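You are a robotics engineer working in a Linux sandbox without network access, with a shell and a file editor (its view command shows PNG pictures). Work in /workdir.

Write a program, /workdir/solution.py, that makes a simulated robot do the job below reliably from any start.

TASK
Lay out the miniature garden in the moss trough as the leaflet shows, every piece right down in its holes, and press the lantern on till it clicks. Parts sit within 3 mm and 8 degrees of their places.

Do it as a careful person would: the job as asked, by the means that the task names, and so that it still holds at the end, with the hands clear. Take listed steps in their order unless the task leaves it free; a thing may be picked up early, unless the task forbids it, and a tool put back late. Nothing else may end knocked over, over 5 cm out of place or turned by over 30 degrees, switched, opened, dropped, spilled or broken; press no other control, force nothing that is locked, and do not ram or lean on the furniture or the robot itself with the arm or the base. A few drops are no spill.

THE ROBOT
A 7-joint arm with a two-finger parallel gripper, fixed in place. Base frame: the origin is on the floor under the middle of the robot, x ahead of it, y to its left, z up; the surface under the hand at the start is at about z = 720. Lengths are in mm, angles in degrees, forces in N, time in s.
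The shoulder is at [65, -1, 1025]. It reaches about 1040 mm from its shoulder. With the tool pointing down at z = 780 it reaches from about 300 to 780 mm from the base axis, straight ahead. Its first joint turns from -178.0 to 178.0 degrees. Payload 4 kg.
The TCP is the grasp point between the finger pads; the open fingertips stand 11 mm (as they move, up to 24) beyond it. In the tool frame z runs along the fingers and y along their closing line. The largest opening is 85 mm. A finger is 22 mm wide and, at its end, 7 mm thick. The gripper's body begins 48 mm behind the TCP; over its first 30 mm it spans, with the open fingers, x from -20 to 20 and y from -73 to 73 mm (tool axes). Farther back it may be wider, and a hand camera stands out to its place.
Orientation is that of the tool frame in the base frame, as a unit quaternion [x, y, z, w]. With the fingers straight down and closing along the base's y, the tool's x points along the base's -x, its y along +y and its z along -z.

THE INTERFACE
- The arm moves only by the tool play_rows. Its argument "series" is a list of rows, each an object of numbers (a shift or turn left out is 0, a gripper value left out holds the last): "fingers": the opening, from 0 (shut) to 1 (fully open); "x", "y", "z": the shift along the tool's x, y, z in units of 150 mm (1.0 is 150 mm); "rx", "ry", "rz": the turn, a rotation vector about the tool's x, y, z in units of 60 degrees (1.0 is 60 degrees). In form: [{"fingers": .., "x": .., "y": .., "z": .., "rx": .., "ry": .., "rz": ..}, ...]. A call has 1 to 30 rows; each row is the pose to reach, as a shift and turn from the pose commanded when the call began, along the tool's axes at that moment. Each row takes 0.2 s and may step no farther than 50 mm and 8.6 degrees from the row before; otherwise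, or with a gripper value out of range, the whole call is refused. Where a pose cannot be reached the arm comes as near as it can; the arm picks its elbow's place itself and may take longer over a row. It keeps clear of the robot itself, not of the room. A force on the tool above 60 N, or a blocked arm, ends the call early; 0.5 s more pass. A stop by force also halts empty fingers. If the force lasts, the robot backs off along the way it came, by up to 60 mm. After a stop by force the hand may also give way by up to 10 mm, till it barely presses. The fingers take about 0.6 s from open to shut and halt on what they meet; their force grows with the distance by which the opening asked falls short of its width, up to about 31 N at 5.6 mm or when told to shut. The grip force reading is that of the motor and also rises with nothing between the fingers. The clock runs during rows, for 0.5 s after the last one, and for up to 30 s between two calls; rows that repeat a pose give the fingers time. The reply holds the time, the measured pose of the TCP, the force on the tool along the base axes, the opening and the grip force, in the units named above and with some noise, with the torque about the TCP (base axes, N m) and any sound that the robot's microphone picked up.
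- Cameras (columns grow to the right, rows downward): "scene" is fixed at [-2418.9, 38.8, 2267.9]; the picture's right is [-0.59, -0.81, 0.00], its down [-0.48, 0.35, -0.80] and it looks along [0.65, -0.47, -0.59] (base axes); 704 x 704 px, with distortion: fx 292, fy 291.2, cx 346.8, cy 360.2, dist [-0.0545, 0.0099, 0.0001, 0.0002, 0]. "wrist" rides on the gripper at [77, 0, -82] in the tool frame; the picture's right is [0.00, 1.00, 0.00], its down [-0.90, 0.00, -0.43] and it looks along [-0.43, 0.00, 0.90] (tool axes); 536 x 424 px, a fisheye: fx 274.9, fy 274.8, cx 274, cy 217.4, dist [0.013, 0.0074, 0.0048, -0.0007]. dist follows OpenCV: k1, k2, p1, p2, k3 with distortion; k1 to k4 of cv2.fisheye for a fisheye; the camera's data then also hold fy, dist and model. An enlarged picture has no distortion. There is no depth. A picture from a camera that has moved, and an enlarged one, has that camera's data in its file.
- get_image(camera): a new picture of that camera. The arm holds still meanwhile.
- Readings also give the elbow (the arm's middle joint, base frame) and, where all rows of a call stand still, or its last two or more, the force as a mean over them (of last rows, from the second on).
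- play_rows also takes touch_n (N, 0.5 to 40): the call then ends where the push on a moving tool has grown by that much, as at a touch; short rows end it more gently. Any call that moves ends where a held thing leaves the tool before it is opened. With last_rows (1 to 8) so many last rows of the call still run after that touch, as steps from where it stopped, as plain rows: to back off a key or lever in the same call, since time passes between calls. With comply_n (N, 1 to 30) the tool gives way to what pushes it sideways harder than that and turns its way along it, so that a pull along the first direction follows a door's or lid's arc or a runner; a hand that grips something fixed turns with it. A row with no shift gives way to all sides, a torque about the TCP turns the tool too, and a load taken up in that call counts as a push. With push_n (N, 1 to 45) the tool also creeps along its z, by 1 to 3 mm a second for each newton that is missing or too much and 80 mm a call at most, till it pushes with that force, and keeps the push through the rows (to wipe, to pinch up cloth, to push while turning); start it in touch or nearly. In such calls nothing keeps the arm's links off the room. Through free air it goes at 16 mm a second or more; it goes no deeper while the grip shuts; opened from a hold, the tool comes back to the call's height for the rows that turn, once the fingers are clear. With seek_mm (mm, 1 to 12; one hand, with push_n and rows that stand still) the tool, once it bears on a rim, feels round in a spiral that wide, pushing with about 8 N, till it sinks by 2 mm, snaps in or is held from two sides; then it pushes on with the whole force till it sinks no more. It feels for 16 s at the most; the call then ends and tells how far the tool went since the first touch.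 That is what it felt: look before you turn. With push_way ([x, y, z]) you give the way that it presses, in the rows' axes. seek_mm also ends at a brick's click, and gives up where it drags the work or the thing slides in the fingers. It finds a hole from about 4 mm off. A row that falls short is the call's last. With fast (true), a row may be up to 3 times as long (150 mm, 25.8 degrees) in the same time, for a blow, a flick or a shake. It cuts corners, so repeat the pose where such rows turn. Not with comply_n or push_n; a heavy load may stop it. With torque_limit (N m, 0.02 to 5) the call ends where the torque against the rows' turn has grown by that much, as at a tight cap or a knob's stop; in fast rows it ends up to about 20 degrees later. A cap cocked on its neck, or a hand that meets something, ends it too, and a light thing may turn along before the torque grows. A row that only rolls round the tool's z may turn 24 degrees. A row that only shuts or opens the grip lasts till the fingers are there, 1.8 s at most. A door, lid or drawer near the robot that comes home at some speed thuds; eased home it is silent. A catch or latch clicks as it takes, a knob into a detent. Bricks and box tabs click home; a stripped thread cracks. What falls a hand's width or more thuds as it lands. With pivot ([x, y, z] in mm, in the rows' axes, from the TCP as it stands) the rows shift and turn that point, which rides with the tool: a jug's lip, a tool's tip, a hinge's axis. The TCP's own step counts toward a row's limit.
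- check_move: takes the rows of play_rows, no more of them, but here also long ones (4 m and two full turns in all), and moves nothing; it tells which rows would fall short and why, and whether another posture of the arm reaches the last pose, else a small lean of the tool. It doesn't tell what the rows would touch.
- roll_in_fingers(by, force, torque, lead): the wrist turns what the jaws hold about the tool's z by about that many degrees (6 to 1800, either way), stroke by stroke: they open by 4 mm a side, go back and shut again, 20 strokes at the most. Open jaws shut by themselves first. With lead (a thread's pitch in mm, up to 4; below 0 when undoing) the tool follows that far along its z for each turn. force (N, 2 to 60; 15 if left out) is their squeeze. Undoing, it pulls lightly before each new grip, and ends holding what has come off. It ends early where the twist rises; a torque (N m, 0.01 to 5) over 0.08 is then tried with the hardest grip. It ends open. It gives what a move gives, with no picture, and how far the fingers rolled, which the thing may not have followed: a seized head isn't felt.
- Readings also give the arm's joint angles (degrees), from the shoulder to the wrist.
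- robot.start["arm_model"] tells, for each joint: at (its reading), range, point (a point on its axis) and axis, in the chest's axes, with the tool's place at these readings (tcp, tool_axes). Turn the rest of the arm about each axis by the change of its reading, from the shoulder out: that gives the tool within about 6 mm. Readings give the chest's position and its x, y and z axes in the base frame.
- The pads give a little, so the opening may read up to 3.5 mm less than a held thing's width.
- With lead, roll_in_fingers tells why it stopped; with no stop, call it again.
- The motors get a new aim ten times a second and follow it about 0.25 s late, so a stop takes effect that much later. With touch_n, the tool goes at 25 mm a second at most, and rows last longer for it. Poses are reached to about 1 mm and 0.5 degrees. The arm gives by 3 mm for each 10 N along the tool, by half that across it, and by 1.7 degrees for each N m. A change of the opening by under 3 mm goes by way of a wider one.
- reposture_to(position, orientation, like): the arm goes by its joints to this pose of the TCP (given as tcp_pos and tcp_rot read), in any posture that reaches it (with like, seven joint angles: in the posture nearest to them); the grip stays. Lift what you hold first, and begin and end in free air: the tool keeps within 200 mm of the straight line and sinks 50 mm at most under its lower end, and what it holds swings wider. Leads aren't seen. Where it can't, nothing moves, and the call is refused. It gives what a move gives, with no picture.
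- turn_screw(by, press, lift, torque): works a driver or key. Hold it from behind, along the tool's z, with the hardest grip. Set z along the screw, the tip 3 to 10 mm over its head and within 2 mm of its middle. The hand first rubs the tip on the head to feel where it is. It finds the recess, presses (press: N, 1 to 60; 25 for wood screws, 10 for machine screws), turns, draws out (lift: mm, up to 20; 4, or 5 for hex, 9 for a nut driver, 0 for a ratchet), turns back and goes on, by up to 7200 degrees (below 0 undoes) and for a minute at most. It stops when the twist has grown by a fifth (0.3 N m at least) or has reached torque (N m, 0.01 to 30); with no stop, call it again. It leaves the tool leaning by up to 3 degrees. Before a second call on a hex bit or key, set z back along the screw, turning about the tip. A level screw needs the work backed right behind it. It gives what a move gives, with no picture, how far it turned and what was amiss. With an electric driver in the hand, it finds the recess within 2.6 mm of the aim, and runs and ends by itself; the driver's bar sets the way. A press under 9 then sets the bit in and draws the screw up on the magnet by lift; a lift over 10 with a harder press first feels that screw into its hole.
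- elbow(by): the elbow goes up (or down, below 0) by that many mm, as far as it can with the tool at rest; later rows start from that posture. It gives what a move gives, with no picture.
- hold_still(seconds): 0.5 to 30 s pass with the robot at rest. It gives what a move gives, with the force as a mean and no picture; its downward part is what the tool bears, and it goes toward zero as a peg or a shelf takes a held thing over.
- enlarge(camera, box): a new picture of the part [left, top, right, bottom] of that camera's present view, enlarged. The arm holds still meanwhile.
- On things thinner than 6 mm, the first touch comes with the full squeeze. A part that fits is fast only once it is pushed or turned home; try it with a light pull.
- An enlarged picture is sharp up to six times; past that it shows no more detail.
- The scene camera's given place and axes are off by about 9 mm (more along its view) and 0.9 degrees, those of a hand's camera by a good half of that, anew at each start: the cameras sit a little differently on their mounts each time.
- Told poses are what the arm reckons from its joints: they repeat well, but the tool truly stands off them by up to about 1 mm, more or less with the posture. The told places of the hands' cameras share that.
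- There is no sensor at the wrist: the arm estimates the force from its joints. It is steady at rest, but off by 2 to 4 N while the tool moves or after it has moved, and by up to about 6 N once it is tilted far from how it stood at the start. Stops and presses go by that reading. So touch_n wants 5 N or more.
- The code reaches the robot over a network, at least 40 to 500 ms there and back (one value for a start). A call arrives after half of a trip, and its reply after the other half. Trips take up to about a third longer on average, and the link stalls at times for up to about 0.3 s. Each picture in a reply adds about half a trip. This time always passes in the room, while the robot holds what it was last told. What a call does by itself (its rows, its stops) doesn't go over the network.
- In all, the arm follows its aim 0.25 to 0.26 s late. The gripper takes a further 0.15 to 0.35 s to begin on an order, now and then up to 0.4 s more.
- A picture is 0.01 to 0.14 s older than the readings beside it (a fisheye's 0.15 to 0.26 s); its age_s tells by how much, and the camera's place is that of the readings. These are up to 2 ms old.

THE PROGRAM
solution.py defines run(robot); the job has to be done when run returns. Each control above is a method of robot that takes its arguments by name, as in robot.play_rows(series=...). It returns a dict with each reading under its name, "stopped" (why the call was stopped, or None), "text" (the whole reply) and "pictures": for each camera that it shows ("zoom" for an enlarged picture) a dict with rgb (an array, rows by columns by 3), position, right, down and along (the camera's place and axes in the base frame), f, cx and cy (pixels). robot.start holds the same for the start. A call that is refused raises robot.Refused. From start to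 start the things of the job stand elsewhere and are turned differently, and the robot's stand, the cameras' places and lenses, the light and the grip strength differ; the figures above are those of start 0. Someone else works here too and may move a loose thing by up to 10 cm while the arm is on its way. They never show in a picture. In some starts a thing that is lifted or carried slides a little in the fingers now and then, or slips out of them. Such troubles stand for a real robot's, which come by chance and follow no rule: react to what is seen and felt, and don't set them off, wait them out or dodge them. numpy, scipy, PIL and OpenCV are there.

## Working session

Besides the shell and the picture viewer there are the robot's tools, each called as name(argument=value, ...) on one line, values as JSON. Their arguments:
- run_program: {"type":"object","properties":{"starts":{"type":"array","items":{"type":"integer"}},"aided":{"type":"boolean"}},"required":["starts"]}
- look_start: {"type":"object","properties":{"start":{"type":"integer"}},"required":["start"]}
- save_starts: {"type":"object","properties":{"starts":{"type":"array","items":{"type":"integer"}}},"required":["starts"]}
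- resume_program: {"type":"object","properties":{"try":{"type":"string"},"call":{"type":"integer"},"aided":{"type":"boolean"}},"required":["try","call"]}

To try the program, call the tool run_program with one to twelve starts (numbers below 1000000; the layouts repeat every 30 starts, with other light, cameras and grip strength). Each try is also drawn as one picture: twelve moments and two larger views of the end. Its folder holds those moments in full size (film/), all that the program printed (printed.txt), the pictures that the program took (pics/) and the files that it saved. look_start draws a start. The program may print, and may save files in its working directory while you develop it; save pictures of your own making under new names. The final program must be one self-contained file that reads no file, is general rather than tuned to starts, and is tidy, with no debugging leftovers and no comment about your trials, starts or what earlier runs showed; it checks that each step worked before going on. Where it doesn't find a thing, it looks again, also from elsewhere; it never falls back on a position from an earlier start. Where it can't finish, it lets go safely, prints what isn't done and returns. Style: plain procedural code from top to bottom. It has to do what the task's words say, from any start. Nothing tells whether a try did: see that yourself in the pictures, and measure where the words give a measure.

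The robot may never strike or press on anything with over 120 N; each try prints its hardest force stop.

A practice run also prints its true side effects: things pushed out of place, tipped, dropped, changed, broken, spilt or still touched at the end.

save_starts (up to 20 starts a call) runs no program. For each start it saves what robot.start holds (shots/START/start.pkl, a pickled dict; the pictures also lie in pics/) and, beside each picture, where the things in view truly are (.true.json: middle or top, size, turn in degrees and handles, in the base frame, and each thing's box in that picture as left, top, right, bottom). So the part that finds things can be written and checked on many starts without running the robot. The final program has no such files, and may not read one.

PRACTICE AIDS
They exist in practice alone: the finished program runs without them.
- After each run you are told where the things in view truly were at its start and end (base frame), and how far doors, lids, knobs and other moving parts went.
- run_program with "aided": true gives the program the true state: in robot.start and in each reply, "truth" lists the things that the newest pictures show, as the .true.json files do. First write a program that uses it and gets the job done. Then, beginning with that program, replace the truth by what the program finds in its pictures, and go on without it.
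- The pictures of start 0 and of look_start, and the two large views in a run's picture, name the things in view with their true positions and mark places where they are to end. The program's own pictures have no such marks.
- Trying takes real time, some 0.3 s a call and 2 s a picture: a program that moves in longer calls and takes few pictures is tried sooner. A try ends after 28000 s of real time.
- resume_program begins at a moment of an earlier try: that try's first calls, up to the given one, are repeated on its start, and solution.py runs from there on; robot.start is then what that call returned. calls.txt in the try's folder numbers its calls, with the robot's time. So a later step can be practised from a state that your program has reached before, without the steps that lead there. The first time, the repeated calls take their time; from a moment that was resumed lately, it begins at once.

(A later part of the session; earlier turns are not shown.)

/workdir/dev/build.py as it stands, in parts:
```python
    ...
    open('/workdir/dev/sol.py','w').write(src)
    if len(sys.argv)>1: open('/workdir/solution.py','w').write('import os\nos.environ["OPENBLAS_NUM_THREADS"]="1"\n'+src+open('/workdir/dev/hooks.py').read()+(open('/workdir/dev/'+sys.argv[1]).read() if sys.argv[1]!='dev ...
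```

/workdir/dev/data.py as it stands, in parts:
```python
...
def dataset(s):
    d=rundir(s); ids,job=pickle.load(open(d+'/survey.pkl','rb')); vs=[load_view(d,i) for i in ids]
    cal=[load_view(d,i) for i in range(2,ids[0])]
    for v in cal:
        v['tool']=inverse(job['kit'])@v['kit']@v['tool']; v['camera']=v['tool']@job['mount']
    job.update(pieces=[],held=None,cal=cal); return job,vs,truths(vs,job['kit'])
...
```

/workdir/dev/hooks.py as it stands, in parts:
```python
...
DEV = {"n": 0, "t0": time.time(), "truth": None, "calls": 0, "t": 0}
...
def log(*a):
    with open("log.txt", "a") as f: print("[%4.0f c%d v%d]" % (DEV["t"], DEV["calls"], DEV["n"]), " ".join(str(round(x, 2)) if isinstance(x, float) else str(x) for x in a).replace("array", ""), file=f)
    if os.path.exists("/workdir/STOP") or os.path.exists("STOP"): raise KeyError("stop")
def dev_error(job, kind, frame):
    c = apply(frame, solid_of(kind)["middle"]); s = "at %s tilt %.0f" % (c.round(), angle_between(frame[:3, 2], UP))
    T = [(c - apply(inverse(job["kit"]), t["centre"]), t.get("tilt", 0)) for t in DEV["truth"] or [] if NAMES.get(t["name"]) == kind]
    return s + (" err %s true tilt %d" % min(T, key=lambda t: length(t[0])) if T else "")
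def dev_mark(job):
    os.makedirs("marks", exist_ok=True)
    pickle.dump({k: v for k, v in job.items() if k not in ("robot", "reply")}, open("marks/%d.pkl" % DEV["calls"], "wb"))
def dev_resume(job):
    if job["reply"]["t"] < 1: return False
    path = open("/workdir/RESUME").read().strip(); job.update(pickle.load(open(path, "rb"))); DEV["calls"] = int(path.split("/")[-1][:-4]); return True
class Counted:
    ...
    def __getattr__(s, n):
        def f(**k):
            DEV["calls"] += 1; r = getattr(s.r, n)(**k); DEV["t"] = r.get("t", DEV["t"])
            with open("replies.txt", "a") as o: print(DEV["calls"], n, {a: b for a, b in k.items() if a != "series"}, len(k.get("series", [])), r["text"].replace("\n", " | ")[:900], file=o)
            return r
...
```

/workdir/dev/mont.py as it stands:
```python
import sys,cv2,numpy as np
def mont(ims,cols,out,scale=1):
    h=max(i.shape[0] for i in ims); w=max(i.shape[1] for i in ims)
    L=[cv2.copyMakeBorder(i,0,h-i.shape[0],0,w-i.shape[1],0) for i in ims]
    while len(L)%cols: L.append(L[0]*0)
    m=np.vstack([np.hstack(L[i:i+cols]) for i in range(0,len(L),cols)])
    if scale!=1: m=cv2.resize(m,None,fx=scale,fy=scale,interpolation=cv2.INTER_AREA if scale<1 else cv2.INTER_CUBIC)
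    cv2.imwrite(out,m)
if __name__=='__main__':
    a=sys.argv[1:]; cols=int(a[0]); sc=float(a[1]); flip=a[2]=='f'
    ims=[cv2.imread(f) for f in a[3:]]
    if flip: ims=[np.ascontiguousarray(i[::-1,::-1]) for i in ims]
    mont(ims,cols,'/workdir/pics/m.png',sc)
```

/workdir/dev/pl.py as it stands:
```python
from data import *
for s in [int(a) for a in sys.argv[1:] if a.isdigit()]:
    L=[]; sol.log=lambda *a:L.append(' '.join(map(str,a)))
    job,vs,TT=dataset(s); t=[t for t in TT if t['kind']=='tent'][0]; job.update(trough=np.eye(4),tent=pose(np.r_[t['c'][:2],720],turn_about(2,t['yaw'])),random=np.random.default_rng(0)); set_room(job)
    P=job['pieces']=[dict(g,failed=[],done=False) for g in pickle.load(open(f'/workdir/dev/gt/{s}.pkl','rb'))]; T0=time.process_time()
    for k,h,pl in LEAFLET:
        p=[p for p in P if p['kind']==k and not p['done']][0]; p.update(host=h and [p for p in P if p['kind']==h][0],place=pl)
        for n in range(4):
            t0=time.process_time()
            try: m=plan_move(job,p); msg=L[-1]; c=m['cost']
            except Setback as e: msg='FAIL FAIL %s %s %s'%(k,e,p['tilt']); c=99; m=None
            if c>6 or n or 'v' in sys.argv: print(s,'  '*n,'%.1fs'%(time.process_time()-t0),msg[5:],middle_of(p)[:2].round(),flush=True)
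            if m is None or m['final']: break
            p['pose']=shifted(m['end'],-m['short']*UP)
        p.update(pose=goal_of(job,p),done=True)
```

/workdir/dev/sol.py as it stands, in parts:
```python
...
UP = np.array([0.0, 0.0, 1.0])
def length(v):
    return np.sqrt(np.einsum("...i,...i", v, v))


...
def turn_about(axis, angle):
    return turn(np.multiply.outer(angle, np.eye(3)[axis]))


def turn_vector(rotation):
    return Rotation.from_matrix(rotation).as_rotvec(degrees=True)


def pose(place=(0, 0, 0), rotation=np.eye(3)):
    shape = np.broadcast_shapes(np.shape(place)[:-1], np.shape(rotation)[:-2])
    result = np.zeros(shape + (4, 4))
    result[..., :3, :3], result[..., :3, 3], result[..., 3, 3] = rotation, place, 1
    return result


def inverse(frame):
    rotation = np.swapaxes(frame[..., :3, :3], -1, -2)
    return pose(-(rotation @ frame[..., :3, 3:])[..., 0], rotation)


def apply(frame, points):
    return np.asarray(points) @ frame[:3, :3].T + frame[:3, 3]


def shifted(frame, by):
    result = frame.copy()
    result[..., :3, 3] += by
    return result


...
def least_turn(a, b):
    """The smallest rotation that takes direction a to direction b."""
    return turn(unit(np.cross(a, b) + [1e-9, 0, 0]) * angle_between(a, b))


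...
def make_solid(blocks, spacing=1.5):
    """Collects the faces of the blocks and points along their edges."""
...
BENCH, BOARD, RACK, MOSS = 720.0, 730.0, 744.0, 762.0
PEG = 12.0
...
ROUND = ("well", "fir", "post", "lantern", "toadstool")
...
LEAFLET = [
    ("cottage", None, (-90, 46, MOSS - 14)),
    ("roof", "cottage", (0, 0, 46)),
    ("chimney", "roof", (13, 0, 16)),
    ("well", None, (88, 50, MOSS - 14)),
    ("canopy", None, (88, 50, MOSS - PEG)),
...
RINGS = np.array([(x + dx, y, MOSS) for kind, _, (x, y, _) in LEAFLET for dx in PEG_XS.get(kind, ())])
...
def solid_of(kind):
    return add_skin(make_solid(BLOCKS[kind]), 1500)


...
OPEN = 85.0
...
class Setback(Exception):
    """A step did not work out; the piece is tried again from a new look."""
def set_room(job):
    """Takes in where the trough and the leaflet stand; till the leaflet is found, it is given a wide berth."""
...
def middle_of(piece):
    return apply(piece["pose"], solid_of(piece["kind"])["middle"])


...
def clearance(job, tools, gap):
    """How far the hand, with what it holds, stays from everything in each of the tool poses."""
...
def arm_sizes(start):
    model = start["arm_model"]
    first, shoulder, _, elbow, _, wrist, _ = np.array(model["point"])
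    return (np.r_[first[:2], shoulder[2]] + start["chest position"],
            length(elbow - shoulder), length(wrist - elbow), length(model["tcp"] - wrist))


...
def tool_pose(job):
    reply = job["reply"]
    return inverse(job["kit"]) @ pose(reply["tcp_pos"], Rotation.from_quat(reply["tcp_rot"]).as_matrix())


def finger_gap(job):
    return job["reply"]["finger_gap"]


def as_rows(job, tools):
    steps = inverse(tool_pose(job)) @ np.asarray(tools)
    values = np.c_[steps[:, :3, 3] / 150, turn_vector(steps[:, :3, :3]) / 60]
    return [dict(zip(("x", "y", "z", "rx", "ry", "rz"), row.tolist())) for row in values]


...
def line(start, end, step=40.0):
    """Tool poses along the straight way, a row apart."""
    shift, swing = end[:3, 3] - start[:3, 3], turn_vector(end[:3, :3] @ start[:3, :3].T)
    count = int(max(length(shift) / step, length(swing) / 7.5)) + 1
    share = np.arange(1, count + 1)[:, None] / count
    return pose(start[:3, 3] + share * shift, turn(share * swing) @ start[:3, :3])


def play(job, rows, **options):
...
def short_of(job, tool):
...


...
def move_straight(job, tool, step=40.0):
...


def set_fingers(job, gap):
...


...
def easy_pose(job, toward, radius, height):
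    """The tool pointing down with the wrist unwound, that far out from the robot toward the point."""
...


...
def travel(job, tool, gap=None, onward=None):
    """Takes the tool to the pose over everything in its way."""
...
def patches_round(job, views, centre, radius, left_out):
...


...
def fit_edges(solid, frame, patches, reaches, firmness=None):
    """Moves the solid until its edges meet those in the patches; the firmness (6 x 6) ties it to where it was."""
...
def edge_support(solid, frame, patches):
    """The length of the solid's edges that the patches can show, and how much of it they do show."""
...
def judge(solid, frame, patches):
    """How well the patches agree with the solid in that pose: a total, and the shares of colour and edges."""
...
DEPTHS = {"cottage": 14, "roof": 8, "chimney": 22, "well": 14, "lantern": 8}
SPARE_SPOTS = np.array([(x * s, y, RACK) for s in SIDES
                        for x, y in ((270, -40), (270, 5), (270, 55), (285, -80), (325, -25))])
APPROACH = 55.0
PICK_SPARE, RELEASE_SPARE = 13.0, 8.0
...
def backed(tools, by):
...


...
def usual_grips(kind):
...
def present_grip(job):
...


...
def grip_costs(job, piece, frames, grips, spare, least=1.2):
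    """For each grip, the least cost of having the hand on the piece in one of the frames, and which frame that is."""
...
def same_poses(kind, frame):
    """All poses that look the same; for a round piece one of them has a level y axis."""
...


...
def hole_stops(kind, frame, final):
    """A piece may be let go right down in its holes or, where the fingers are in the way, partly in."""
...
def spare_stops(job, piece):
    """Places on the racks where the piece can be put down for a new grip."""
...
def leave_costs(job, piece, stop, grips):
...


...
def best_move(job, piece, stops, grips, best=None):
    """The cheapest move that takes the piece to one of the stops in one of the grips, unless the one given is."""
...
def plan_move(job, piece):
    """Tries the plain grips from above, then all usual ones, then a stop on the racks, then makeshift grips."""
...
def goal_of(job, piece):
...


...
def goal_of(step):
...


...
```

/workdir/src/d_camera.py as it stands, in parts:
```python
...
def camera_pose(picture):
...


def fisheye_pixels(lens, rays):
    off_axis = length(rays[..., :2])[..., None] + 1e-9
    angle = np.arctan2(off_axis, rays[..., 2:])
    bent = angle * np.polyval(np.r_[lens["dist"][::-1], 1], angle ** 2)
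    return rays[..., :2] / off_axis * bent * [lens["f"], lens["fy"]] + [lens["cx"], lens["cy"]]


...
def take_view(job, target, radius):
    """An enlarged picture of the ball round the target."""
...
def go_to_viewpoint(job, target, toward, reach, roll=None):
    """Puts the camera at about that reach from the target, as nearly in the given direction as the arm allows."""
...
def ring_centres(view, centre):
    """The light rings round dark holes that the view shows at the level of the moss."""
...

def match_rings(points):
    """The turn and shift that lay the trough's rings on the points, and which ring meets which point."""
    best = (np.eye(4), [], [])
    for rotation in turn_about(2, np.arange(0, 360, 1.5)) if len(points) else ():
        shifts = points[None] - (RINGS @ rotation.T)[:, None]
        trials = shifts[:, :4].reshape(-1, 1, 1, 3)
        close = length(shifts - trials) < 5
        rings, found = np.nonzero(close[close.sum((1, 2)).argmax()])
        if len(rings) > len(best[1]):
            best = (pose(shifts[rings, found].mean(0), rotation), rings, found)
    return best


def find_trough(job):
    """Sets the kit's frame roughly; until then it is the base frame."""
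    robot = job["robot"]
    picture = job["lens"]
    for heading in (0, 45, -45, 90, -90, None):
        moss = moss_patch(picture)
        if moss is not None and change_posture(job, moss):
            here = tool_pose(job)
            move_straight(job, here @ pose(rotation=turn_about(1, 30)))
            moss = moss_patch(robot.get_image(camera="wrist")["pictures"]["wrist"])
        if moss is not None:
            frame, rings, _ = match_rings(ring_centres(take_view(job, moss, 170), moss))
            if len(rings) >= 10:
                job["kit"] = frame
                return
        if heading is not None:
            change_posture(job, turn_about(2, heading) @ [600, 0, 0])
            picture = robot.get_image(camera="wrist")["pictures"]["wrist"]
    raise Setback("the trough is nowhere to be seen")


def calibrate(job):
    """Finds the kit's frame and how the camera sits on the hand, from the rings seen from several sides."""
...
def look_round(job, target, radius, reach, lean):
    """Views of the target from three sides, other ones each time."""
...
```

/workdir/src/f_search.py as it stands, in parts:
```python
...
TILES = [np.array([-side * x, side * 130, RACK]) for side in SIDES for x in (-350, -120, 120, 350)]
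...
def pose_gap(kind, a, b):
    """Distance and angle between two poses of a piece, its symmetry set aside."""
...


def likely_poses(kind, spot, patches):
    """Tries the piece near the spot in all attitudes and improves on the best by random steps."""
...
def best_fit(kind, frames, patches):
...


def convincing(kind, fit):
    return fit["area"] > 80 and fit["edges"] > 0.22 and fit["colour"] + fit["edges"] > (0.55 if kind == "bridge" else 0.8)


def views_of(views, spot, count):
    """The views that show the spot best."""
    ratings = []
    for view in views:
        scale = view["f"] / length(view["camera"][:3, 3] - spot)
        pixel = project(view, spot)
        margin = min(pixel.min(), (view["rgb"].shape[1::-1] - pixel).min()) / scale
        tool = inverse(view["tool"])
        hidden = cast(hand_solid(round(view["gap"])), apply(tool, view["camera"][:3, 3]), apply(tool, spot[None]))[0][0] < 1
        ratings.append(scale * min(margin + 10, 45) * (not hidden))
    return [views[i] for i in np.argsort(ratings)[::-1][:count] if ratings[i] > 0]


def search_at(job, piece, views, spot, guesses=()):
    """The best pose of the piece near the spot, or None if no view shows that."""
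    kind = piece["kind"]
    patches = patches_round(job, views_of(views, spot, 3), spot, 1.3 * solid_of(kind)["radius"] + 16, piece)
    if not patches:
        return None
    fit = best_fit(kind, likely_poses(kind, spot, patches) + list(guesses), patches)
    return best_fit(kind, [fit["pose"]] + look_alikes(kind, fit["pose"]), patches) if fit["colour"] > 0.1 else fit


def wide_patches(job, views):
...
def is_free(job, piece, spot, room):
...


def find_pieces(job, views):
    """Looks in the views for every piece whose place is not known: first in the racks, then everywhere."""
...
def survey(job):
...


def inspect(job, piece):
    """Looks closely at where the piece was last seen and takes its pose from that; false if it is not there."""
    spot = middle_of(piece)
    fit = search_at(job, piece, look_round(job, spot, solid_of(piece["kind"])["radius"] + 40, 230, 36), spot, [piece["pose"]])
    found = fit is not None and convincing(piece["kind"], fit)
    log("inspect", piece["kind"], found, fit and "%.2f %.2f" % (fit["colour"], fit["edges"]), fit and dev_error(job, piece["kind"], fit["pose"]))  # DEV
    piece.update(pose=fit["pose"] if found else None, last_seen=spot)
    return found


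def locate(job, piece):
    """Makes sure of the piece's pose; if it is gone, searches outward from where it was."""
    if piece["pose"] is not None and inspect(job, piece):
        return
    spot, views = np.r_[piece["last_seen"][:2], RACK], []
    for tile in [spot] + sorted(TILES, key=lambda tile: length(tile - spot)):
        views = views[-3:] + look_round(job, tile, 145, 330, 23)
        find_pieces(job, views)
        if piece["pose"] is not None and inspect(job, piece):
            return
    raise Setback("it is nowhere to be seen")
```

```bash
cd /workdir && grep "  target" runs/012_start6/log.txt | sed 's/.*\[\([ 0-9.]*\)\]$/\1/' | awk '{printf "%.2f(%d) ", $2/($1+10), $1}' | tr ' ' '\n' | sort | awk 'NR<12 || NR%12==0' | tr '\n' ' '; echo
cat > src/h_work.py <<'EOF'
# ---------------------------------------------------------------- moving a piece

def firm(shift, swing):
    return np.diag([shift] * 3 + [swing] * 3)


def close_fit(job, piece, view, frame):
    """The piece's pose in one view. If it is about where expected, what one view cannot tell well is kept."""
    solid = solid_of(piece["kind"])
    patches = patches_round(job, [view], apply(frame, solid["middle"]), solid["radius"] + 18, piece)
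    loose = judge(solid, fit_edges(solid, frame, patches, (6, 4, 2.5, 1.5, 1), firm(0.1, 0.02)), patches)
    tight = judge(solid, fit_edges(solid, frame, patches, (2.5, 1.5, 1, 0.7), firm(4, 0.3)), patches)
    log("   close", "loose %.2f %.2f tight %.2f %.2f" % (loose["colour"], loose["edges"], tight["colour"], tight["edges"]), *[((apply(f["pose"], solid["middle"]) - apply(frame, solid["middle"])) @ view["tool"][:3, :3], turn_vector(f["pose"][:3, :3] @ frame[:3, :3].T) @ view["tool"][:3, :3]) for f in (loose, tight)])  # DEV
    return tight if tight["edges"] > loose["edges"] - 0.04 else loose


def check_hold(job):
    if finger_gap(job) < max(0.5 * job["held_gap"], job["held_gap"] - 15):
        piece, job["held"] = job["held"], None
        piece.update(last_seen=(middle_of(piece) + tool_pose(job)[:3, 3]) / 2, pose=None)
        raise Setback("it slipped out of the fingers")
    job["held"]["pose"] = tool_pose(job) @ job["hold"]


def pick_up(job, piece, move):
    kind, gap = piece["kind"], move["width"] + PICK_SPARE
    tool = move["start"] @ move["grip"]
    piece["failed"].append(tool)
    above, wide = backed(tool, APPROACH), min(OPEN, gap + 30)
    travel(job, above, wide if clearance(job, above[None], wide)[0] > 6 else gap, onward=tool)
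    fit = close_fit(job, piece, take_view(job, middle_of(piece), solid_of(kind)["radius"] + 20), move["start"])
    if not convincing(kind, fit) or np.greater(pose_gap(kind, fit["pose"], move["start"]), (4, 8)).any():
        raise Setback("it is not where it was")
    piece["pose"] = shifted(move["start"], apply(fit["pose"], solid_of(kind)["middle"]) - middle_of(piece))
    tool = piece["pose"] @ move["grip"]
    set_fingers(job, gap)
    play(job, as_rows(job, np.r_[line(tool_pose(job), tool, 5), [tool, tool]]), touch_n=7)
    if short_of(job, tool) > 2.5:
        raise Setback("the fingers met something")
    set_fingers(job, 0)
    log("   grip", finger_gap(job), move["width"], job["reply"]["gripper_force"], job["reply"]["force"])  # DEV
    if not max(0.75 * move["width"] - 2, 1.5) < finger_gap(job) < move["width"] + 4:
        set_fingers(job, gap)
        raise Setback("the fingers did not close on it as planned")
    job.update(held=piece, hold=inverse(move["grip"]), held_gap=finger_gap(job))
    move_straight(job, shifted(tool, (DEPTHS.get(kind, PEG) + 8) * UP), 6)
    check_hold(job)
    piece["failed"].pop()


def sight_held(job, view, thorough):
    """Sees how the piece sits in the fingers."""
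    piece = job["held"]
    kind = piece["kind"]
    fit = close_fit(job, piece, view, piece["pose"])
    if thorough or fit["edges"] < 0.48:
        found = search_at(job, piece, [view], middle_of(piece), [fit["pose"]])
        log("   searched in hand", found and "%.2f %.2f" % (found["colour"], found["edges"]))  # DEV
        if found is not None and found["total"] > 1.1 * fit["total"]:
            poses = same_poses(kind, found["pose"])
            fit = dict(found, pose=poses[length(turn_vector(poses[:, :3, :3] @ piece["pose"][:3, :3].T)).argmin()])
    if not convincing(kind, fit):
        raise Setback("it cannot be made out in the fingers")
    log("   in hand", dev_error(job, kind, fit["pose"]))  # DEV
    if np.greater(pose_gap(kind, fit["pose"], piece["pose"]), (2.5, 5)).any(): log("   SLID", np.round(pose_gap(kind, fit["pose"], piece["pose"]), 1), (apply(fit["pose"], solid_of(kind)["middle"]) - middle_of(piece)) @ view["tool"][:3, :3], "%.2f %.2f" % (fit["colour"], fit["edges"]))  # DEV
    piece["pose"], job["hold"] = fit["pose"], inverse(view["tool"]) @ fit["pose"]


def sight_target(job, piece, move, view):
    """Where the piece has to go, as this view shows the holes or the piece that it goes on."""
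    host, mouth = piece["host"] if move["final"] else None, move["end"][:3, 3] + move["depth"] * UP
    if host is None:
        solid, frame = make_solid([(colour, points) for colour, points in job["scenery"]["blocks"]
                                   if colour in ("cream", "hole", "board") and length(points - mouth).max() < 110]), np.eye(4)
    else:
        solid, frame = solid_of(host["kind"]), host["pose"]
    patches = patches_round(job, [view], mouth, 75, host)
    support, best = 0.3, frame
    for offset in np.r_[[0 * UP], 3 * turn_about(2, np.arange(0, 360, 60.0))[:, 0]]:
        if support < 0.6:
            seen = fit_edges(solid, shifted(frame, offset), patches, (2, 1.4, 1, 0.7), np.diag([2, 2, 4, 1e4, 1e4, 2]))
            total, shown = edge_support(solid, seen, patches)
            if shown / (total + 10) > support + 0.03:
                support, best = shown / (total + 10), seen
    log("   target", apply(best @ inverse(frame), mouth) - mouth, turn_vector((best @ inverse(frame))[:3, :3])[2].round(2), float(support), round(total))  # DEV
    return best @ inverse(frame) @ move["end"]


def take_aim(job, piece, move, thorough=False):
    """The tool pose that brings the piece to its stop, from one view of both."""
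    check_hold(job)
    view = take_view(job, (middle_of(piece) + move["end"][:3, 3]) / 2, 68)
    sight_held(job, view, thorough)
    end = sight_target(job, piece, move, view) if move["depth"] else move["end"]
    if piece["kind"] in ROUND:
        end = pose(end[:3, 3], least_turn(piece["pose"][:3, 2], end[:3, 2]) @ piece["pose"][:3, :3])
    costs, _ = grip_costs(job, piece, end[None], present_grip(job), RELEASE_SPARE, least=-1)
    if pose_gap(piece["kind"], piece["pose"], end)[1] > 35 or not np.isfinite(costs[0]):
        raise Setback("it has shifted too far in the fingers")
    return end @ inverse(job["hold"])


def lower(job, tool, beyond, force):
    """Goes down slowly till something is felt; tells how far above the tool pose that was."""
    end = shifted(tool, -beyond * UP)
    play(job, as_rows(job, line(tool_pose(job), end, max(1.3, short_of(job, end) / 28))), touch_n=force)
    log("   lower", (tool_pose(job) - tool)[:3, 3], job["reply"]["force"], bool(job["reply"]["stopped"]), job["clicked"])  # DEV
    return tool_pose(job)[2, 3] - tool[2, 3]


def push_home(job, tool, move):
    """Lowers the piece into its holes, feeling for them if it meets their rim; false if it stays out."""
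    beyond, halfway = 0 if move["short"] else 2.5, max(3, move["depth"] / 2)
    left = lower(job, tool, beyond, 6)
    if left > 2.2:
        left = lower(job, tool, beyond, 10)
    if left > halfway:
        play(job, [{}] * 8, push_n=10, seek_mm=3, push_way=(-UP @ tool_pose(job)[:3, :3]).tolist())
        log("   seek", (tool_pose(job) - tool)[:3, 3], job["reply"]["force"], job["reply"]["stopped"])  # DEV
        left = tool_pose(job)[2, 3] - tool[2, 3]
    return left <= halfway


def press_on(job):
    """Presses the lantern down, harder each time, till it clicks."""
    down = -UP @ tool_pose(job)[:3, :3] / 150
    for depth in (2, 5, 9):
        play(job, [dict(zip("xyz", (share * depth * down).tolist())) for share in (0.25, 0.5, 0.75, 1, 1, 1, 0.5, 0, 0)])
        log("   press", depth, job["clicked"])  # DEV
        if job["clicked"]:
            return


def let_go(job):
    set_fingers(job, finger_gap(job) + RELEASE_SPARE)
    job["held"] = None
    move_straight(job, backed(tool_pose(job), APPROACH), 10)


def put_down(job, piece, move):
    tool, depth = move["end"] @ move["grip"], move["depth"]
    piece["failed"].append(tool)
    travel(job, shifted(tool, (depth + 22) * UP), onward=tool)
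    for attempt in range(3):
        tool = take_aim(job, piece, move, thorough=attempt > 0)
        move_straight(job, shifted(tool, (depth + 4) * UP), 8)
        if not depth:
            lower(job, tool, 0, 6)
            break
        tool = take_aim(job, piece, move)
        move_straight(job, shifted(tool, (depth + 3) * UP), 4)
        if push_home(job, tool, move):
            break
        move_straight(job, shifted(tool_pose(job), 22 * UP), 6)
    else:
        raise Setback("it does not go into its holes")
    if piece["kind"] == "lantern" and move["final"]:
        press_on(job)
    piece["pose"] = shifted(move["end"], -move["short"] * UP)
    let_go(job)
    piece["failed"].pop()


def lay_down_anyhow(job, piece):
    """Lowers the piece, however it is held, till it bears on a free part of a rack or on what is below."""
    spots = [spot for spot in SPARE_SPOTS if is_free(job, piece, spot, 60)]
    with suppress(Setback):
        if spots:
            spot = min(spots, key=lambda spot: length(spot - middle_of(piece)))
            travel(job, pose(spot + 100 * UP, tool_pose(job)[:3, :3]))
    lower(job, shifted(tool_pose(job), (BENCH - tool_pose(job)[2, 3]) * UP), 0, 6)
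    check_hold(job)
    let_go(job)


def recover(job):
    """Gets the hand empty and free. What it still holds is set down on a rack."""
    piece = job["held"]
    with suppress(Setback):
        if piece is not None:
            check_hold(job)
            move = best_move(job, piece, spare_stops(job, piece), present_grip(job))
            log("  aside", move.get("note"))  # DEV
            if np.isfinite(move["cost"]):
                put_down(job, piece, move)
    with suppress(Setback):
        if job["held"] is not None:
            log("  ANYHOW")  # DEV
            lay_down_anyhow(job, piece)
    with suppress(Setback):
        if clearance(job, tool_pose(job)[None], finger_gap(job))[0] < 12:
            move_straight(job, backed(tool_pose(job), 45), 10)


# ---------------------------------------------------------------- the job

def move_garden(job, change):
    """Takes in that the trough has moved, with all that stands in it."""
    log("   GARDEN MOVED", change[:3, 3], turn_vector(change[:3, :3])[2])  # DEV
    job["trough"] = change @ job["trough"]
    for piece in job["pieces"]:
        if piece["done"]:
            piece["pose"] = change @ piece["pose"]
    set_room(job)


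def check_trough(job):
    centre = apply(job["trough"], MOSS * UP)
    go_to_viewpoint(job, centre, (0, -0.1, 1), 330)
    frame, rings, _ = match_rings(ring_centres(take_view(job, centre, 190), centre))
    if len(rings) >= 6 and length(apply(frame, RINGS[rings]) - apply(job["trough"], RINGS[rings])).max() > 3:
        move_garden(job, frame @ inverse(job["trough"]))


def misfit(job, piece, frame):
    """How far the piece, in that pose, is shifted from its place, and by what angle it is turned."""
    goal, middle = goal_of(job, piece), solid_of(piece["kind"])["middle"]
    return apply(frame, middle) - apply(goal, middle), pose_gap(piece["kind"], frame, goal)[1]


def sits_right(job, piece, frame):
    """A piece that stands this low and straight near its place can only be right down in its holes."""
    shift, swing = misfit(job, piece, frame)
    return length(shift[:2]) < 6 and -4 < shift[2] < 2.2 and swing < 6


def place_piece(job, piece):
    """Looks at the piece and moves it, over and over, till it is seen to sit right."""
    setbacks = 0
    for _ in range(9):
        dev_mark(job)  # DEV
        try:
            if setbacks == 2:
                check_trough(job)
            if setbacks == 5 or not locate(job, piece):
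                return
            if sits_right(job, piece, piece["pose"]):
                log("PLACED", piece["kind"], *misfit(job, piece, piece["pose"]))  # DEV
                shift = misfit(job, piece, piece["pose"])[0] * [1, 1, 0]
                piece.update(pose=goal_of(job, piece), done=True)
                if length(shift) > 2 and piece["host"] is None:
                    move_garden(job, pose(shift))
                return
            move = plan_move(job, piece)
            pick_up(job, piece, move)
            put_down(job, piece, move)
        except Setback as reason:
            print(f"{piece['kind']}: {reason}")
            log("SETBACK", piece["kind"], reason)  # DEV
            setbacks += 1
            recover(job)


def check_garden(job):
    """Looks the garden over; a piece that is not seen to sit right is taken in hand again."""
    views = [view for x in (-65, 65) for view in look_round(job, apply(job["trough"], (x, 0, MOSS + 20)), 105, 270, 28)]
    for piece in job["pieces"]:
        if piece["done"]:
            kind, spot = piece["kind"], middle_of(piece)
            fit = best_fit(kind, [piece["pose"]], patches_round(job, views_of(views, spot, 3), spot, solid_of(kind)["radius"] + 10, piece))
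            piece["done"] = convincing(kind, fit) and sits_right(job, piece, fit["pose"])
            log("FINAL", kind, piece["done"], "%.2f %.2f" % (fit["colour"], fit["edges"]), *misfit(job, piece, fit["pose"]))  # DEV


def start_job(robot):
    start, pieces = robot.start, []
    for kind, host, place in LEAFLET:
        pieces.append({"kind": kind, "host": next((p for p in pieces if p["kind"] == host), None), "place": place,
                       "pose": None, "last_seen": MOSS * UP, "failed": [], "done": False})
    job = {"robot": robot, "reply": start, "arm": arm_sizes(start), "lens": start["pictures"]["wrist"],
           "model": {name: np.array(value, float) for name, value in start["arm_model"].items()},
           "kit": np.eye(4), "trough": np.eye(4), "tent": None, "tint": (0, 0), "random": np.random.default_rng(0),
           "pieces": pieces, "held": None, "clicked": False}
    job["mount"] = job["told_mount"] = inverse(tool_pose(job)) @ camera_pose(job["lens"])
    set_room(job)
    return job


def get_bearings(job):
    if dev_resume(job): return True  # DEV
    for _ in range(3):
        try:
            job["kit"] = np.eye(4)
            find_trough(job)
            calibrate(job)
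            survey(job)
            return True
        except Setback as reason:
            print(f"looking round: {reason}")
    return False


def run(robot):
    job = start_job(robot)
    pieces = job["pieces"]
    if get_bearings(job):
        for _ in range(3):
            for piece in pieces:
                if not piece["done"] and (piece["host"] is None or piece["host"]["done"]):
                    place_piece(job, piece)
            check_garden(job)
            if all(piece["done"] for piece in pieces):
                break
        with suppress(Setback):
            travel(job, easy_pose(job, MOSS * UP, 430, 1000))
    undone = [piece["kind"] for piece in pieces if not piece["done"]]
    print("Not in place: " + ", ".join(undone) if undone else "All pieces are in place.")
    print("The lantern clicked." if job["clicked"] else "The lantern was not heard to click.")
EOF
python3 - <<'EOF'
def sub(path, old, new):
    s=open(path).read(); assert s.count(old)==1,(path,old,s.count(old)); open(path,'w').write(s.replace(old,new))
def between(path, a, b, new):
    s=open(path).read(); i=s.index(a); j=s.index(b,i) if b else len(s); open(path,'w').write(s[:i]+new+s[j:])
open('dev/ed.py','w').write('''def sub(path, old, new):
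    s=open(path).read(); assert s.count(old)==1,(path,old,s.count(old)); open(path,'w').write(s.replace(old,new))
def between(path, a, b, new):
    s=open(path).read(); i=s.index(a); j=s.index(b,i) if b else len(s); open(path,'w').write(s[:i]+new+s[j:])
A,B,C,D,E,F,G,H=['/workdir/src/'+n+'.py' for n in 'a_geometry b_kit c_motion d_camera e_fitting f_search g_planning h_work'.split()]
''')
F='src/f_search.py'
between(F,'def convincing','def views_of','''def convincing(kind, fit):
    """The bridge has nearly the colour of the board, so its colours count for less."""
    enough = 0.55 if kind == "bridge" else 0.8
    return fit["area"] > 80 and (fit["edges"] > 0.55 or fit["edges"] > 0.22 and fit["colour"] + fit["edges"] > enough)


''')
between(F,'def locate',None,'''def locate(job, piece):
    """Makes sure of the piece's pose; if it is gone, searches outward from where it was. False if that fails."""
    if piece["pose"] is not None and inspect(job, piece):
        return True
    spot, views = np.r_[piece["last_seen"][:2], RACK], []
    for tile in [spot] + sorted(TILES, key=lambda tile: length(tile - spot)):
        views = views[-3:] + look_round(job, tile, 145, 330, 23)
        find_pieces(job, views)
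        if piece["pose"] is not None and inspect(job, piece):
            return True
    print(f"{piece['kind']}: it is nowhere to be seen")
    log("SETBACK LOST", piece["kind"])  # DEV
    return False


''')
sub(F,'''    found = fit is not None and convincing(piece["kind"], fit)
''','''    found = fit is not None and convincing(piece["kind"], fit) and fit["edges"] > 0.38
''')
sub(F,'''    fit = best_fit(kind, likely_poses(kind, spot, patches) + list(guesses), patches)
''','''    fit = best_fit(kind, likely_poses(kind, spot, patches) + list(guesses), patches)
    if not is_free(job, piece, apply(fit["pose"], solid_of(kind)["middle"]), 8):
        return None
''')
sub(F,'''or None if no view shows that."""''','''or None if no view shows that or another piece is there."""''')
D='src/d_camera.py'
between(D,'def match_rings','def find_trough','''def match_rings(points):
    """The turn and shift that lay the trough's rings on the points, and which ring meets which point."""
    best, most = (np.eye(4), [], []), 0
    for rotation in turn_about(2, np.arange(0, 360, 1.0)) if len(points) else ():
        shifts = points[None] - (RINGS @ rotation.T)[:, None]
        gaps = length(shifts - shifts[:, :4].reshape(-1, 1, 1, 3))
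        merits = np.clip(1 - (gaps / 7) ** 2, 0, 1).sum((1, 2))
        if merits.max() > most:
            rings, found = np.nonzero(gaps[merits.argmax()] < 6)
            best, most = (pose(shifts[rings, found].mean(0), rotation), rings, found), merits.max()
    return best


''')
K='dev/hooks.py'
sub(K,'''    if os.path.exists("/workdir/STOP") or''','''    DEV["bad"] = DEV.get("bad", 0) + (a[0] in ("SETBACK", "SETBACK LOST")) + 0.25 * (a[0] == "plan")
    if DEV["bad"] > 17 or time.time() - DEV["t0"] > 2700 or os.path.exists("/workdir/STOP") or''')
sub(K,'''DEV["calls"] += 1; r = getattr(s.r, n)(**k);''','''r = getattr(s.r, n)(**k); DEV["calls"] += 1;''')
sub(K,'''            return r
''','''            if "heard" in r["text"]: log("   HEARD", r["text"].partition("heard:")[2][:60].split("\\n")[0])
            if r.get("stopped") and "touch_n" not in k and "seek_mm" not in k: log("   STOPPED", r["stopped"])
            return r
''')
EOF
python3 dev/build.py; cd dev; (python3 pl.py 0 1 2 3 4 5 6 > /tmp/p1.txt 2>&1 &  python3 pl.py 7 8 9 10 11 12 > /tmp/p2.txt 2>&1; wait); cat /tmp/p1.txt /tmp/p2.txt | sed 's/total //; s/short /s/'
```

```text
0.00(0) 0.48(15) 0.64(29) 0.65(33) 0.69(87) 0.70(81) 0.71(132) 0.71(60) 0.73(56) 0.75(92) 0.76(87) 0.76(88) 0.78(102) 0.79(102) 0.79(240) 0.81(227) 
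0  0.9s canopy tilt 89 14.8 pick 1.9 own 1.6 leave 0.1 stop 11.2 w 56 lean 21 -> 8 [-294.  -64.  747.] tilt 75 s0 [419.  -7.]
0    0.1s canopy tilt 75 5.2 pick 3.1 own 0.5 leave 1.6 stop 0.0 w 56 lean 53 -> 23 final s0 [-270.  -40.]
0  1.4s seat tilt 98 21.2 pick 7.0 own 2.3 leave 3.8 stop 8.2 w 40 lean 62 -> 38 [-320.   15.  732.] tilt 0 s0 [-187. -159.]
0    0.1s seat tilt 0 3.2 pick 0.1 own 2.0 leave 1.1 stop 0.0 w 16 lean 0 -> 0 final s0 [-320.   15.]
1  0.0s bridge tilt 32 7.6 pick 3.2 own 1.6 leave 2.8 stop 0.0 w 24 lean 35 -> 38 final s0 [399. 142.]
1  1.4s seat tilt 84 21.2 pick 2.7 own 3.8 leave 2.9 stop 11.8 w 40 lean 47 -> 38 [-320.   15.  739.] tilt 0 s7 [-407.  -44.]
1    0.1s seat tilt 0 3.3 pick 0.1 own 2.0 leave 1.2 stop 0.0 w 16 lean 0 -> 0 final s0 [-320.   15.]
2  0.6s canopy tilt 69 12.1 pick 2.6 own 0.0 leave 4.1 stop 5.4 w 56 lean 19 -> 53 [320.  90. 732.] tilt 0 s0 [434. -58.]
2    0.0s canopy tilt 0 0.4 pick 0.2 own 0.0 leave 0.2 stop 0.0 w 56 lean 15 -> 15 final s0 [320.  90.]
2  2.5s seat tilt 71 37.4 pick 3.1 own 7.5 leave 5.4 stop 21.4 w 43 lean 45 -> 60 [-272.  -67.  749.] tilt 83 s0 MAKESHIFT inf [-385.  159.]
2    1.1s seat tilt 83 15.4 pick 7.9 own 2.7 leave 1.3 stop 3.5 w 40 lean 68 -> 15 final s7 [-285.  -80.]
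3  2.9s canopy tilt 89 13.6 pick 1.5 own 2.5 leave 0.3 stop 9.3 w 56 lean 1 -> 15 [246.  79. 747.] tilt 75 s0 [417.  95.]
3    0.0s canopy tilt 75 3.3 pick 1.8 own 0.5 leave 1.0 stop 0.0 w 56 lean 45 -> 30 final s0 [270.  55.]
3  0.4s bridge tilt 98 33.1 pick 0.4 own 2.5 leave 0.7 stop 29.5 w 56 lean 22 -> 30 [282.  -7. 756.] tilt 90 s0 [ 150. -166.]
3    0.5s bridge tilt 90 23.5 pick 3.6 own 5.1 leave 3.7 stop 11.1 w 56 lean 53 -> 38 [320.  25. 739.] tilt 0 s7 [270.   5.]
3      0.0s bridge tilt 0 2.6 pick 0.8 own 0.5 leave 1.3 stop 0.0 w 24 lean 0 -> 0 final s0 [320.  25.]
3  3.2s seat tilt 82 27.4 pick 3.4 own 5.3 leave 0.5 stop 18.2 w 37 lean 2 -> 2 [-257.  -27.  749.] tilt 83 s0 MAKESHIFT inf [-404.  -54.]
3    1.6s seat tilt 83 12.2 pick 6.0 own 1.2 leave 1.5 stop 3.5 w 40 lean 61 -> 23 final s7 [-270.  -40.]
4  2.2s bridge tilt 170 37.7 pick 1.3 own 4.0 leave 3.0 stop 29.4 w 56 lean 39 -> 53 [282.  -7. 756.] tilt 90 s0 [444. -51.]
4    0.5s bridge tilt 90 23.4 pick 3.6 own 5.1 leave 3.6 stop 11.1 w 56 lean 53 -> 38 [320.  25. 739.] tilt 0 s7 [270.   5.]
4      0.0s bridge tilt 0 2.6 pick 0.8 own 0.5 leave 1.3 stop 0.0 w 24 lean 0 -> 0 final s0 [320.  25.]
4  1.4s seat tilt 83 21.6 pick 3.7 own 2.7 leave 4.7 stop 10.5 w 40 lean 38 -> 45 [-320.   15.  736.] tilt 0 s4 [-228. -171.]
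4    0.1s seat tilt 0 3.5 pick 0.1 own 2.0 leave 1.4 stop 0.0 w 16 lean 0 -> 0 final s0 [-320.   15.]
5  1.9s bridge tilt 94 55.3 pick 1.1 own 2.5 leave 0.7 stop 51.0 w 56 lean 35 -> 30 [258.  17. 756.] tilt 90 s0 [ 249. -167.]
5    0.4s bridge tilt 90 53.1 pick 0.1 own 2.0 leave 0.1 stop 51.0 w 56 lean 0 -> 0 [270.  23. 756.] tilt 90 s0 [270.   5.]
5      0.3s bridge tilt 90 53.1 pick 0.1 own 2.0 leave 0.1 stop 51.0 w 56 lean 0 -> 0 [270.  23. 756.] tilt 90 s0 [270.   5.]
5        0.3s bridge tilt 90 53.1 pick 0.1 own 2.0 leave 0.1 stop 51.0 w 56 lean 0 -> 0 [270.  23. 756.] tilt 90 s0 [270.   5.]
6  0.6s canopy tilt 72 13.8 pick 2.1 own 0.5 leave 0.0 stop 11.2 w 56 lean 8 -> 0 [-261.  -56.  747.] tilt 75 s0 [ 333. -156.]
6    0.0s canopy tilt 75 5.2 pick 4.4 own 0.5 leave 0.3 stop 0.0 w 56 lean 60 -> 15 final s0 [-285.  -80.]
6  2.2s fir tilt 104 16.2 pick 0.8 own 0.8 leave 0.8 stop 13.8 w 36 lean 31 -> 31 [-255.  -50.  769.] tilt 104 s0 [-358.  246.]
6    0.1s fir tilt 104 7.8 pick 3.8 own 1.6 leave 2.3 stop 0.0 w 32 lean 59 -> 45 final s0 [-285.  -80.]
6  7.0s toadstool tilt 158 24.4 pick 8.5 own 3.1 leave 2.5 stop 10.3 w 24 lean 63 -> 25 [-306.  -80.  747.] tilt 73 s0 [ 206. -193.]
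6    0.1s toadstool tilt 73 4.3 pick 1.9 own 1.6 leave 0.8 stop 0.0 w 24 lean 43 -> 30 final s0 [-285.  -80.]
6  3.0s seat tilt 81 28.2 pick 0.9 own 2.7 leave 0.3 stop 24.3 w 40 lean 14 -> 8 [-272.  -67.  749.] tilt 83 s0 [-334. -167.]
6    1.2s seat tilt 83 18.3 pick 8.7 own 3.8 leave 5.9 stop 0.0 w 40 lean 68 -> 15 final s0 [-285.  -80.]
7  1.0s canopy tilt 92 10.3 pick 0.6 own 0.0 leave 0.6 stop 9.2 w 56 lean 2 -> 15 [304.  55. 747.] tilt 75 s0 [383. 126.]
7    0.0s canopy tilt 75 3.2 pick 1.8 own 0.5 leave 0.9 stop 0.0 w 56 lean 45 -> 30 final s0 [270.  55.]
7  0.6s bridge tilt 91 25.5 pick 7.8 own 5.1 leave 1.6 stop 11.0 w 56 lean 61 -> 30 [320.  25. 739.] tilt 0 s7 [ 304. -166.]
7    0.0s bridge tilt 0 2.5 pick 0.8 own 0.5 leave 1.2 stop 0.0 w 24 lean 0 -> 0 final s0 [320.  25.]
7  1.6s seat tilt 82 15.8 pick 1.4 own 3.8 leave 2.5 stop 8.2 w 40 lean 39 -> 45 [-320.   15.  732.] tilt 0 s0 [ -74. -160.]
7    0.1s seat tilt 0 3.2 pick 0.1 own 2.0 leave 1.1 stop 0.0 w 16 lean 0 -> 0 final s0 [-320.   15.]
8  1.4s cottage tilt 16 8.2 pick 1.1 own 0.0 leave 1.0 stop 6.1 w 51 lean 22 -> 38 [-270.  -40.  744.] tilt 0 s0 [-440.  -62.]
8    0.0s cottage tilt 0 0.1 pick 0.0 own 0.0 leave 0.0 stop 0.0 w 51 lean 0 -> 0 final s0 [-270.  -40.]
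8  3.0s FAIL seat there is no room to grip it 84 [-282.  182.]
9  2.3s canopy tilt 75 14.8 pick 1.8 own 0.5 leave 2.1 stop 10.5 w 56 lean 39 -> 38 [246.  79. 747.] tilt 75 s0 [383. 162.]
9    0.0s canopy tilt 75 4.5 pick 2.7 own 0.5 leave 1.3 stop 0.0 w 56 lean 53 -> 23 final s0 [270.  55.]
9  0.9s bridge tilt 92 25.3 pick 5.6 own 5.1 leave 3.9 stop 10.7 w 56 lean 54 -> 38 [320.  25. 739.] tilt 0 s7 [  99. -166.]
9    0.0s bridge tilt 0 2.2 pick 0.8 own 0.5 leave 0.8 stop 0.0 w 24 lean 0 -> 0 final s0 [320.  25.]
9  4.2s post tilt 68 8.0 pick 4.3 own 3.1 leave 0.7 stop 0.0 w 12 lean 38 -> 30 final s0 [-417. -132.]
9  3.3s seat tilt 85 34.7 pick 4.7 own 3.8 leave 0.1 stop 26.2 w 40 lean 2 -> 1 [-272.  -67.  749.] tilt 83 s0 [-406.  -23.]
9    1.2s seat tilt 83 20.2 pick 3.5 own 2.7 leave 3.8 stop 10.2 w 40 lean 38 -> 45 [-320.   15.  736.] tilt 0 s4 [-285.  -80.]
9      0.1s seat tilt 0 3.2 pick 0.1 own 2.0 leave 1.1 stop 0.0 w 16 lean 0 -> 0 final s0 [-320.   15.]
10  2.1s canopy tilt 147 21.8 pick 0.3 own 3.1 leave 7.7 stop 10.7 w 56 lean 5 -> 68 [-294.  -64.  747.] tilt 75 s0 [422.  74.]
10    0.0s canopy tilt 75 4.7 pick 3.1 own 0.5 leave 1.1 stop 0.0 w 56 lean 53 -> 23 final s0 [-270.  -40.]
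10  6.3s toadstool tilt 157 19.2 pick 2.5 own 2.0 leave 4.0 stop 10.7 w 24 lean 37 -> 47 [291.   5. 747.] tilt 73 s0 [438. -31.]
10    0.1s toadstool tilt 73 4.7 pick 2.6 own 1.6 leave 0.5 stop 0.0 w 24 lean 51 -> 22 final s0 [270.   5.]
10  1.3s seat tilt 79 20.3 pick 3.0 own 2.7 leave 4.4 stop 10.2 w 40 lean 30 -> 53 [-320.   15.  736.] tilt 0 s4 [-185. -164.]
10    0.1s seat tilt 0 3.2 pick 0.1 own 2.0 leave 1.1 stop 0.0 w 16 lean 0 -> 0 final s0 [-320.   15.]
11  0.9s canopy tilt 94 10.0 pick 7.7 own 1.1 leave 1.2 stop 0.0 w 56 lean 64 -> 30 final s0 [ 400. -117.]
11  2.1s bridge tilt 38 40.0 pick 4.6 own 6.7 leave 0.1 stop 28.6 w 53 lean 47 -> 9 [258.  17. 756.] tilt 90 s0 MAKESHIFT inf [380. 150.]
11    0.7s bridge tilt 90 22.6 pick 2.1 own 5.1 leave 4.2 stop 11.1 w 56 lean 45 -> 45 [320.  25. 739.] tilt 0 s7 [270.   5.]
11      0.0s bridge tilt 0 2.6 pick 0.8 own 0.5 leave 1.3 stop 0.0 w 24 lean 0 -> 0 final s0 [320.  25.]
11  1.3s seat tilt 84 18.9 pick 4.4 own 2.3 leave 3.6 stop 8.7 w 40 lean 47 -> 38 [-320.   15.  732.] tilt 0 s0 [-409.  -76.]
11    0.1s seat tilt 0 3.7 pick 0.1 own 2.0 leave 1.6 stop 0.0 w 16 lean 0 -> 0 final s0 [-320.   15.]
12  0.9s canopy tilt 102 11.5 pick 0.7 own 0.5 leave 0.1 stop 10.3 w 56 lean 20 -> 8 [304.  55. 747.] tilt 75 s0 [408. 103.]
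12    0.0s canopy tilt 75 4.3 pick 2.7 own 0.5 leave 1.1 stop 0.0 w 56 lean 53 -> 23 final s0 [270.  55.]
12  5.4s post tilt 100 21.8 pick 0.7 own 3.1 leave 2.6 stop 15.4 w 12 lean 20 -> 27 [-264.  -59.  753.] tilt 93 s0 [-429.   -9.]
12    3.9s post tilt 93 9.4 pick 4.6 own 3.1 leave 1.7 stop 0.0 w 12 lean 48 -> 45 final s0 [-285.  -80.]
12  2.5s seat tilt 80 23.6 pick 2.6 own 2.3 leave 1.1 stop 17.6 w 40 lean 41 -> 37 [-272.  -67.  749.] tilt 83 s0 [-421. -115.]
12    1.1s seat tilt 83 11.6 pick 5.4 own 1.2 leave 1.5 stop 3.5 w 40 lean 61 -> 23 final s7 [-285.  -80.]
```

```bash
cd /workdir/dev && cat > pl2.py <<'EOF'
from data import *
def setup(s,kind):
    job,vs,TT=dataset(s); t=[t for t in TT if t['kind']=='tent'][0]; job.update(trough=np.eye(4),tent=pose(np.r_[t['c'][:2],720],turn_about(2,t['yaw'])),random=np.random.default_rng(0)); set_room(job)
    P=job['pieces']=[dict(g,failed=[],done=False) for g in pickle.load(open(f'/workdir/dev/gt/{s}.pkl','rb'))]
    for k,h,pl in LEAFLET:
        p=[p for p in P if p['kind']==k and not p['done']][0]; p.update(host=h and [p for p in P if p['kind']==h][0],place=pl)
        if k==kind: return job,p
        p.update(pose=goal_of(job,p),done=True)
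if __name__=='__main__':
  for s,k in [(5,'bridge'),(3,'bridge'),(6,'seat'),(9,'seat')]:
    job,p=setup(s,k); g=usual_grips(k); g=g[g['width']>30]
    lean=np.degrees(np.arctan2(-g['tool'][:,1,2],-g['tool'][:,2,2])).round()
    S=hole_stops(k,goal_of(job,p),True)+spare_stops(job,p); flat={}
    def show(c): return ' '.join('%d:%.0f'%(l,c[lean==l].min()) for l in np.unique(lean) if np.isfinite(c[lean==l].min()) and abs(l)<95 and abs(l)>10)
    for st in S:
        c=leave_costs(job,p,st,g)[0]+g['cost']
        if st['depth']: print(s,k,st['final'],round(st['short']),show(c))
        else: key=round(st['frames'][0][2,1],1); flat[key]=np.minimum(flat.get(key,np.inf),c)
    for key in flat: print('   flat',key,show(flat[key]))
EOF
python3 pl2.py
```

```text
5 bridge True 0 
5 bridge True 4 
5 bridge True 7 -15:6 15:5
5 bridge False 0 
5 bridge False 4 
5 bridge False 7 -22:7 -15:5 15:6 22:7
   flat 1.0 -90:2 -82:2 -75:2 -68:3 -60:3 -53:4 -45:7 38:5 45:4 53:4 60:3 68:3 75:2 82:2 90:2
3 bridge True 0 
3 bridge True 4 
3 bridge True 7 -30:9 -22:8 -15:8 15:5 22:6 30:6
3 bridge False 0 
3 bridge False 4 
3 bridge False 7 -38:9 -30:8 -22:7 -15:6 15:5 22:6 30:7 38:8
   flat 1.0 -90:2 -82:2 -75:2 -68:3 -60:3 -53:4 -45:4 -38:6 38:5 45:4 53:4 60:3 68:3 75:2 82:2 90:2
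6 seat True 0 -15:7
6 seat True 4 -15:5 15:5 22:5
6 seat True 7 -15:5 15:4 22:3
6 seat False 0 -22:3 -15:2 15:3
6 seat False 4 -22:3 -15:1 15:3
6 seat False 7 -22:3 -15:1 15:2
6 seat False 0 -15:1 15:2 22:3
6 seat False 4 -15:1 15:2 22:3
6 seat False 7 -15:1 15:1 22:3
   flat 1.0 15:10 22:6 30:5 38:4 45:3 53:2 60:2 68:2 75:1 82:1 90:1
   flat -1.0 -90:2 -82:2 -75:2 -68:3 -60:4 -53:4 -45:4 -38:5 -30:6 -22:7 -15:11
9 seat True 0 
9 seat True 4 15:5 22:5 30:5
9 seat True 7 -15:6 15:4 22:3 30:4
9 seat False 0 -45:4 -38:4 -30:4 -22:3 -15:1 15:2
9 seat False 4 -45:4 -38:4 -30:3 -22:2 -15:1 15:1
9 seat False 7 -45:4 -38:3 -30:3 -22:2 -15:1 15:1
9 seat False 0 -15:1 15:2 22:3 30:4 38:4 45:4
9 seat False 4 -15:1 15:1 22:2 30:3 38:4 45:4
9 seat False 7 -15:0 15:1 22:2 30:3 38:3 45:4
   flat 1.0 15:10 22:6 30:5 38:4 45:3 53:2 60:2 68:2 75:1 82:1 90:1
   flat -1.0 -90:2 -82:2 -75:2 -68:3 -60:4 -53:4 -45:4 -38:5 -30:6 -22:7 -15:11
```

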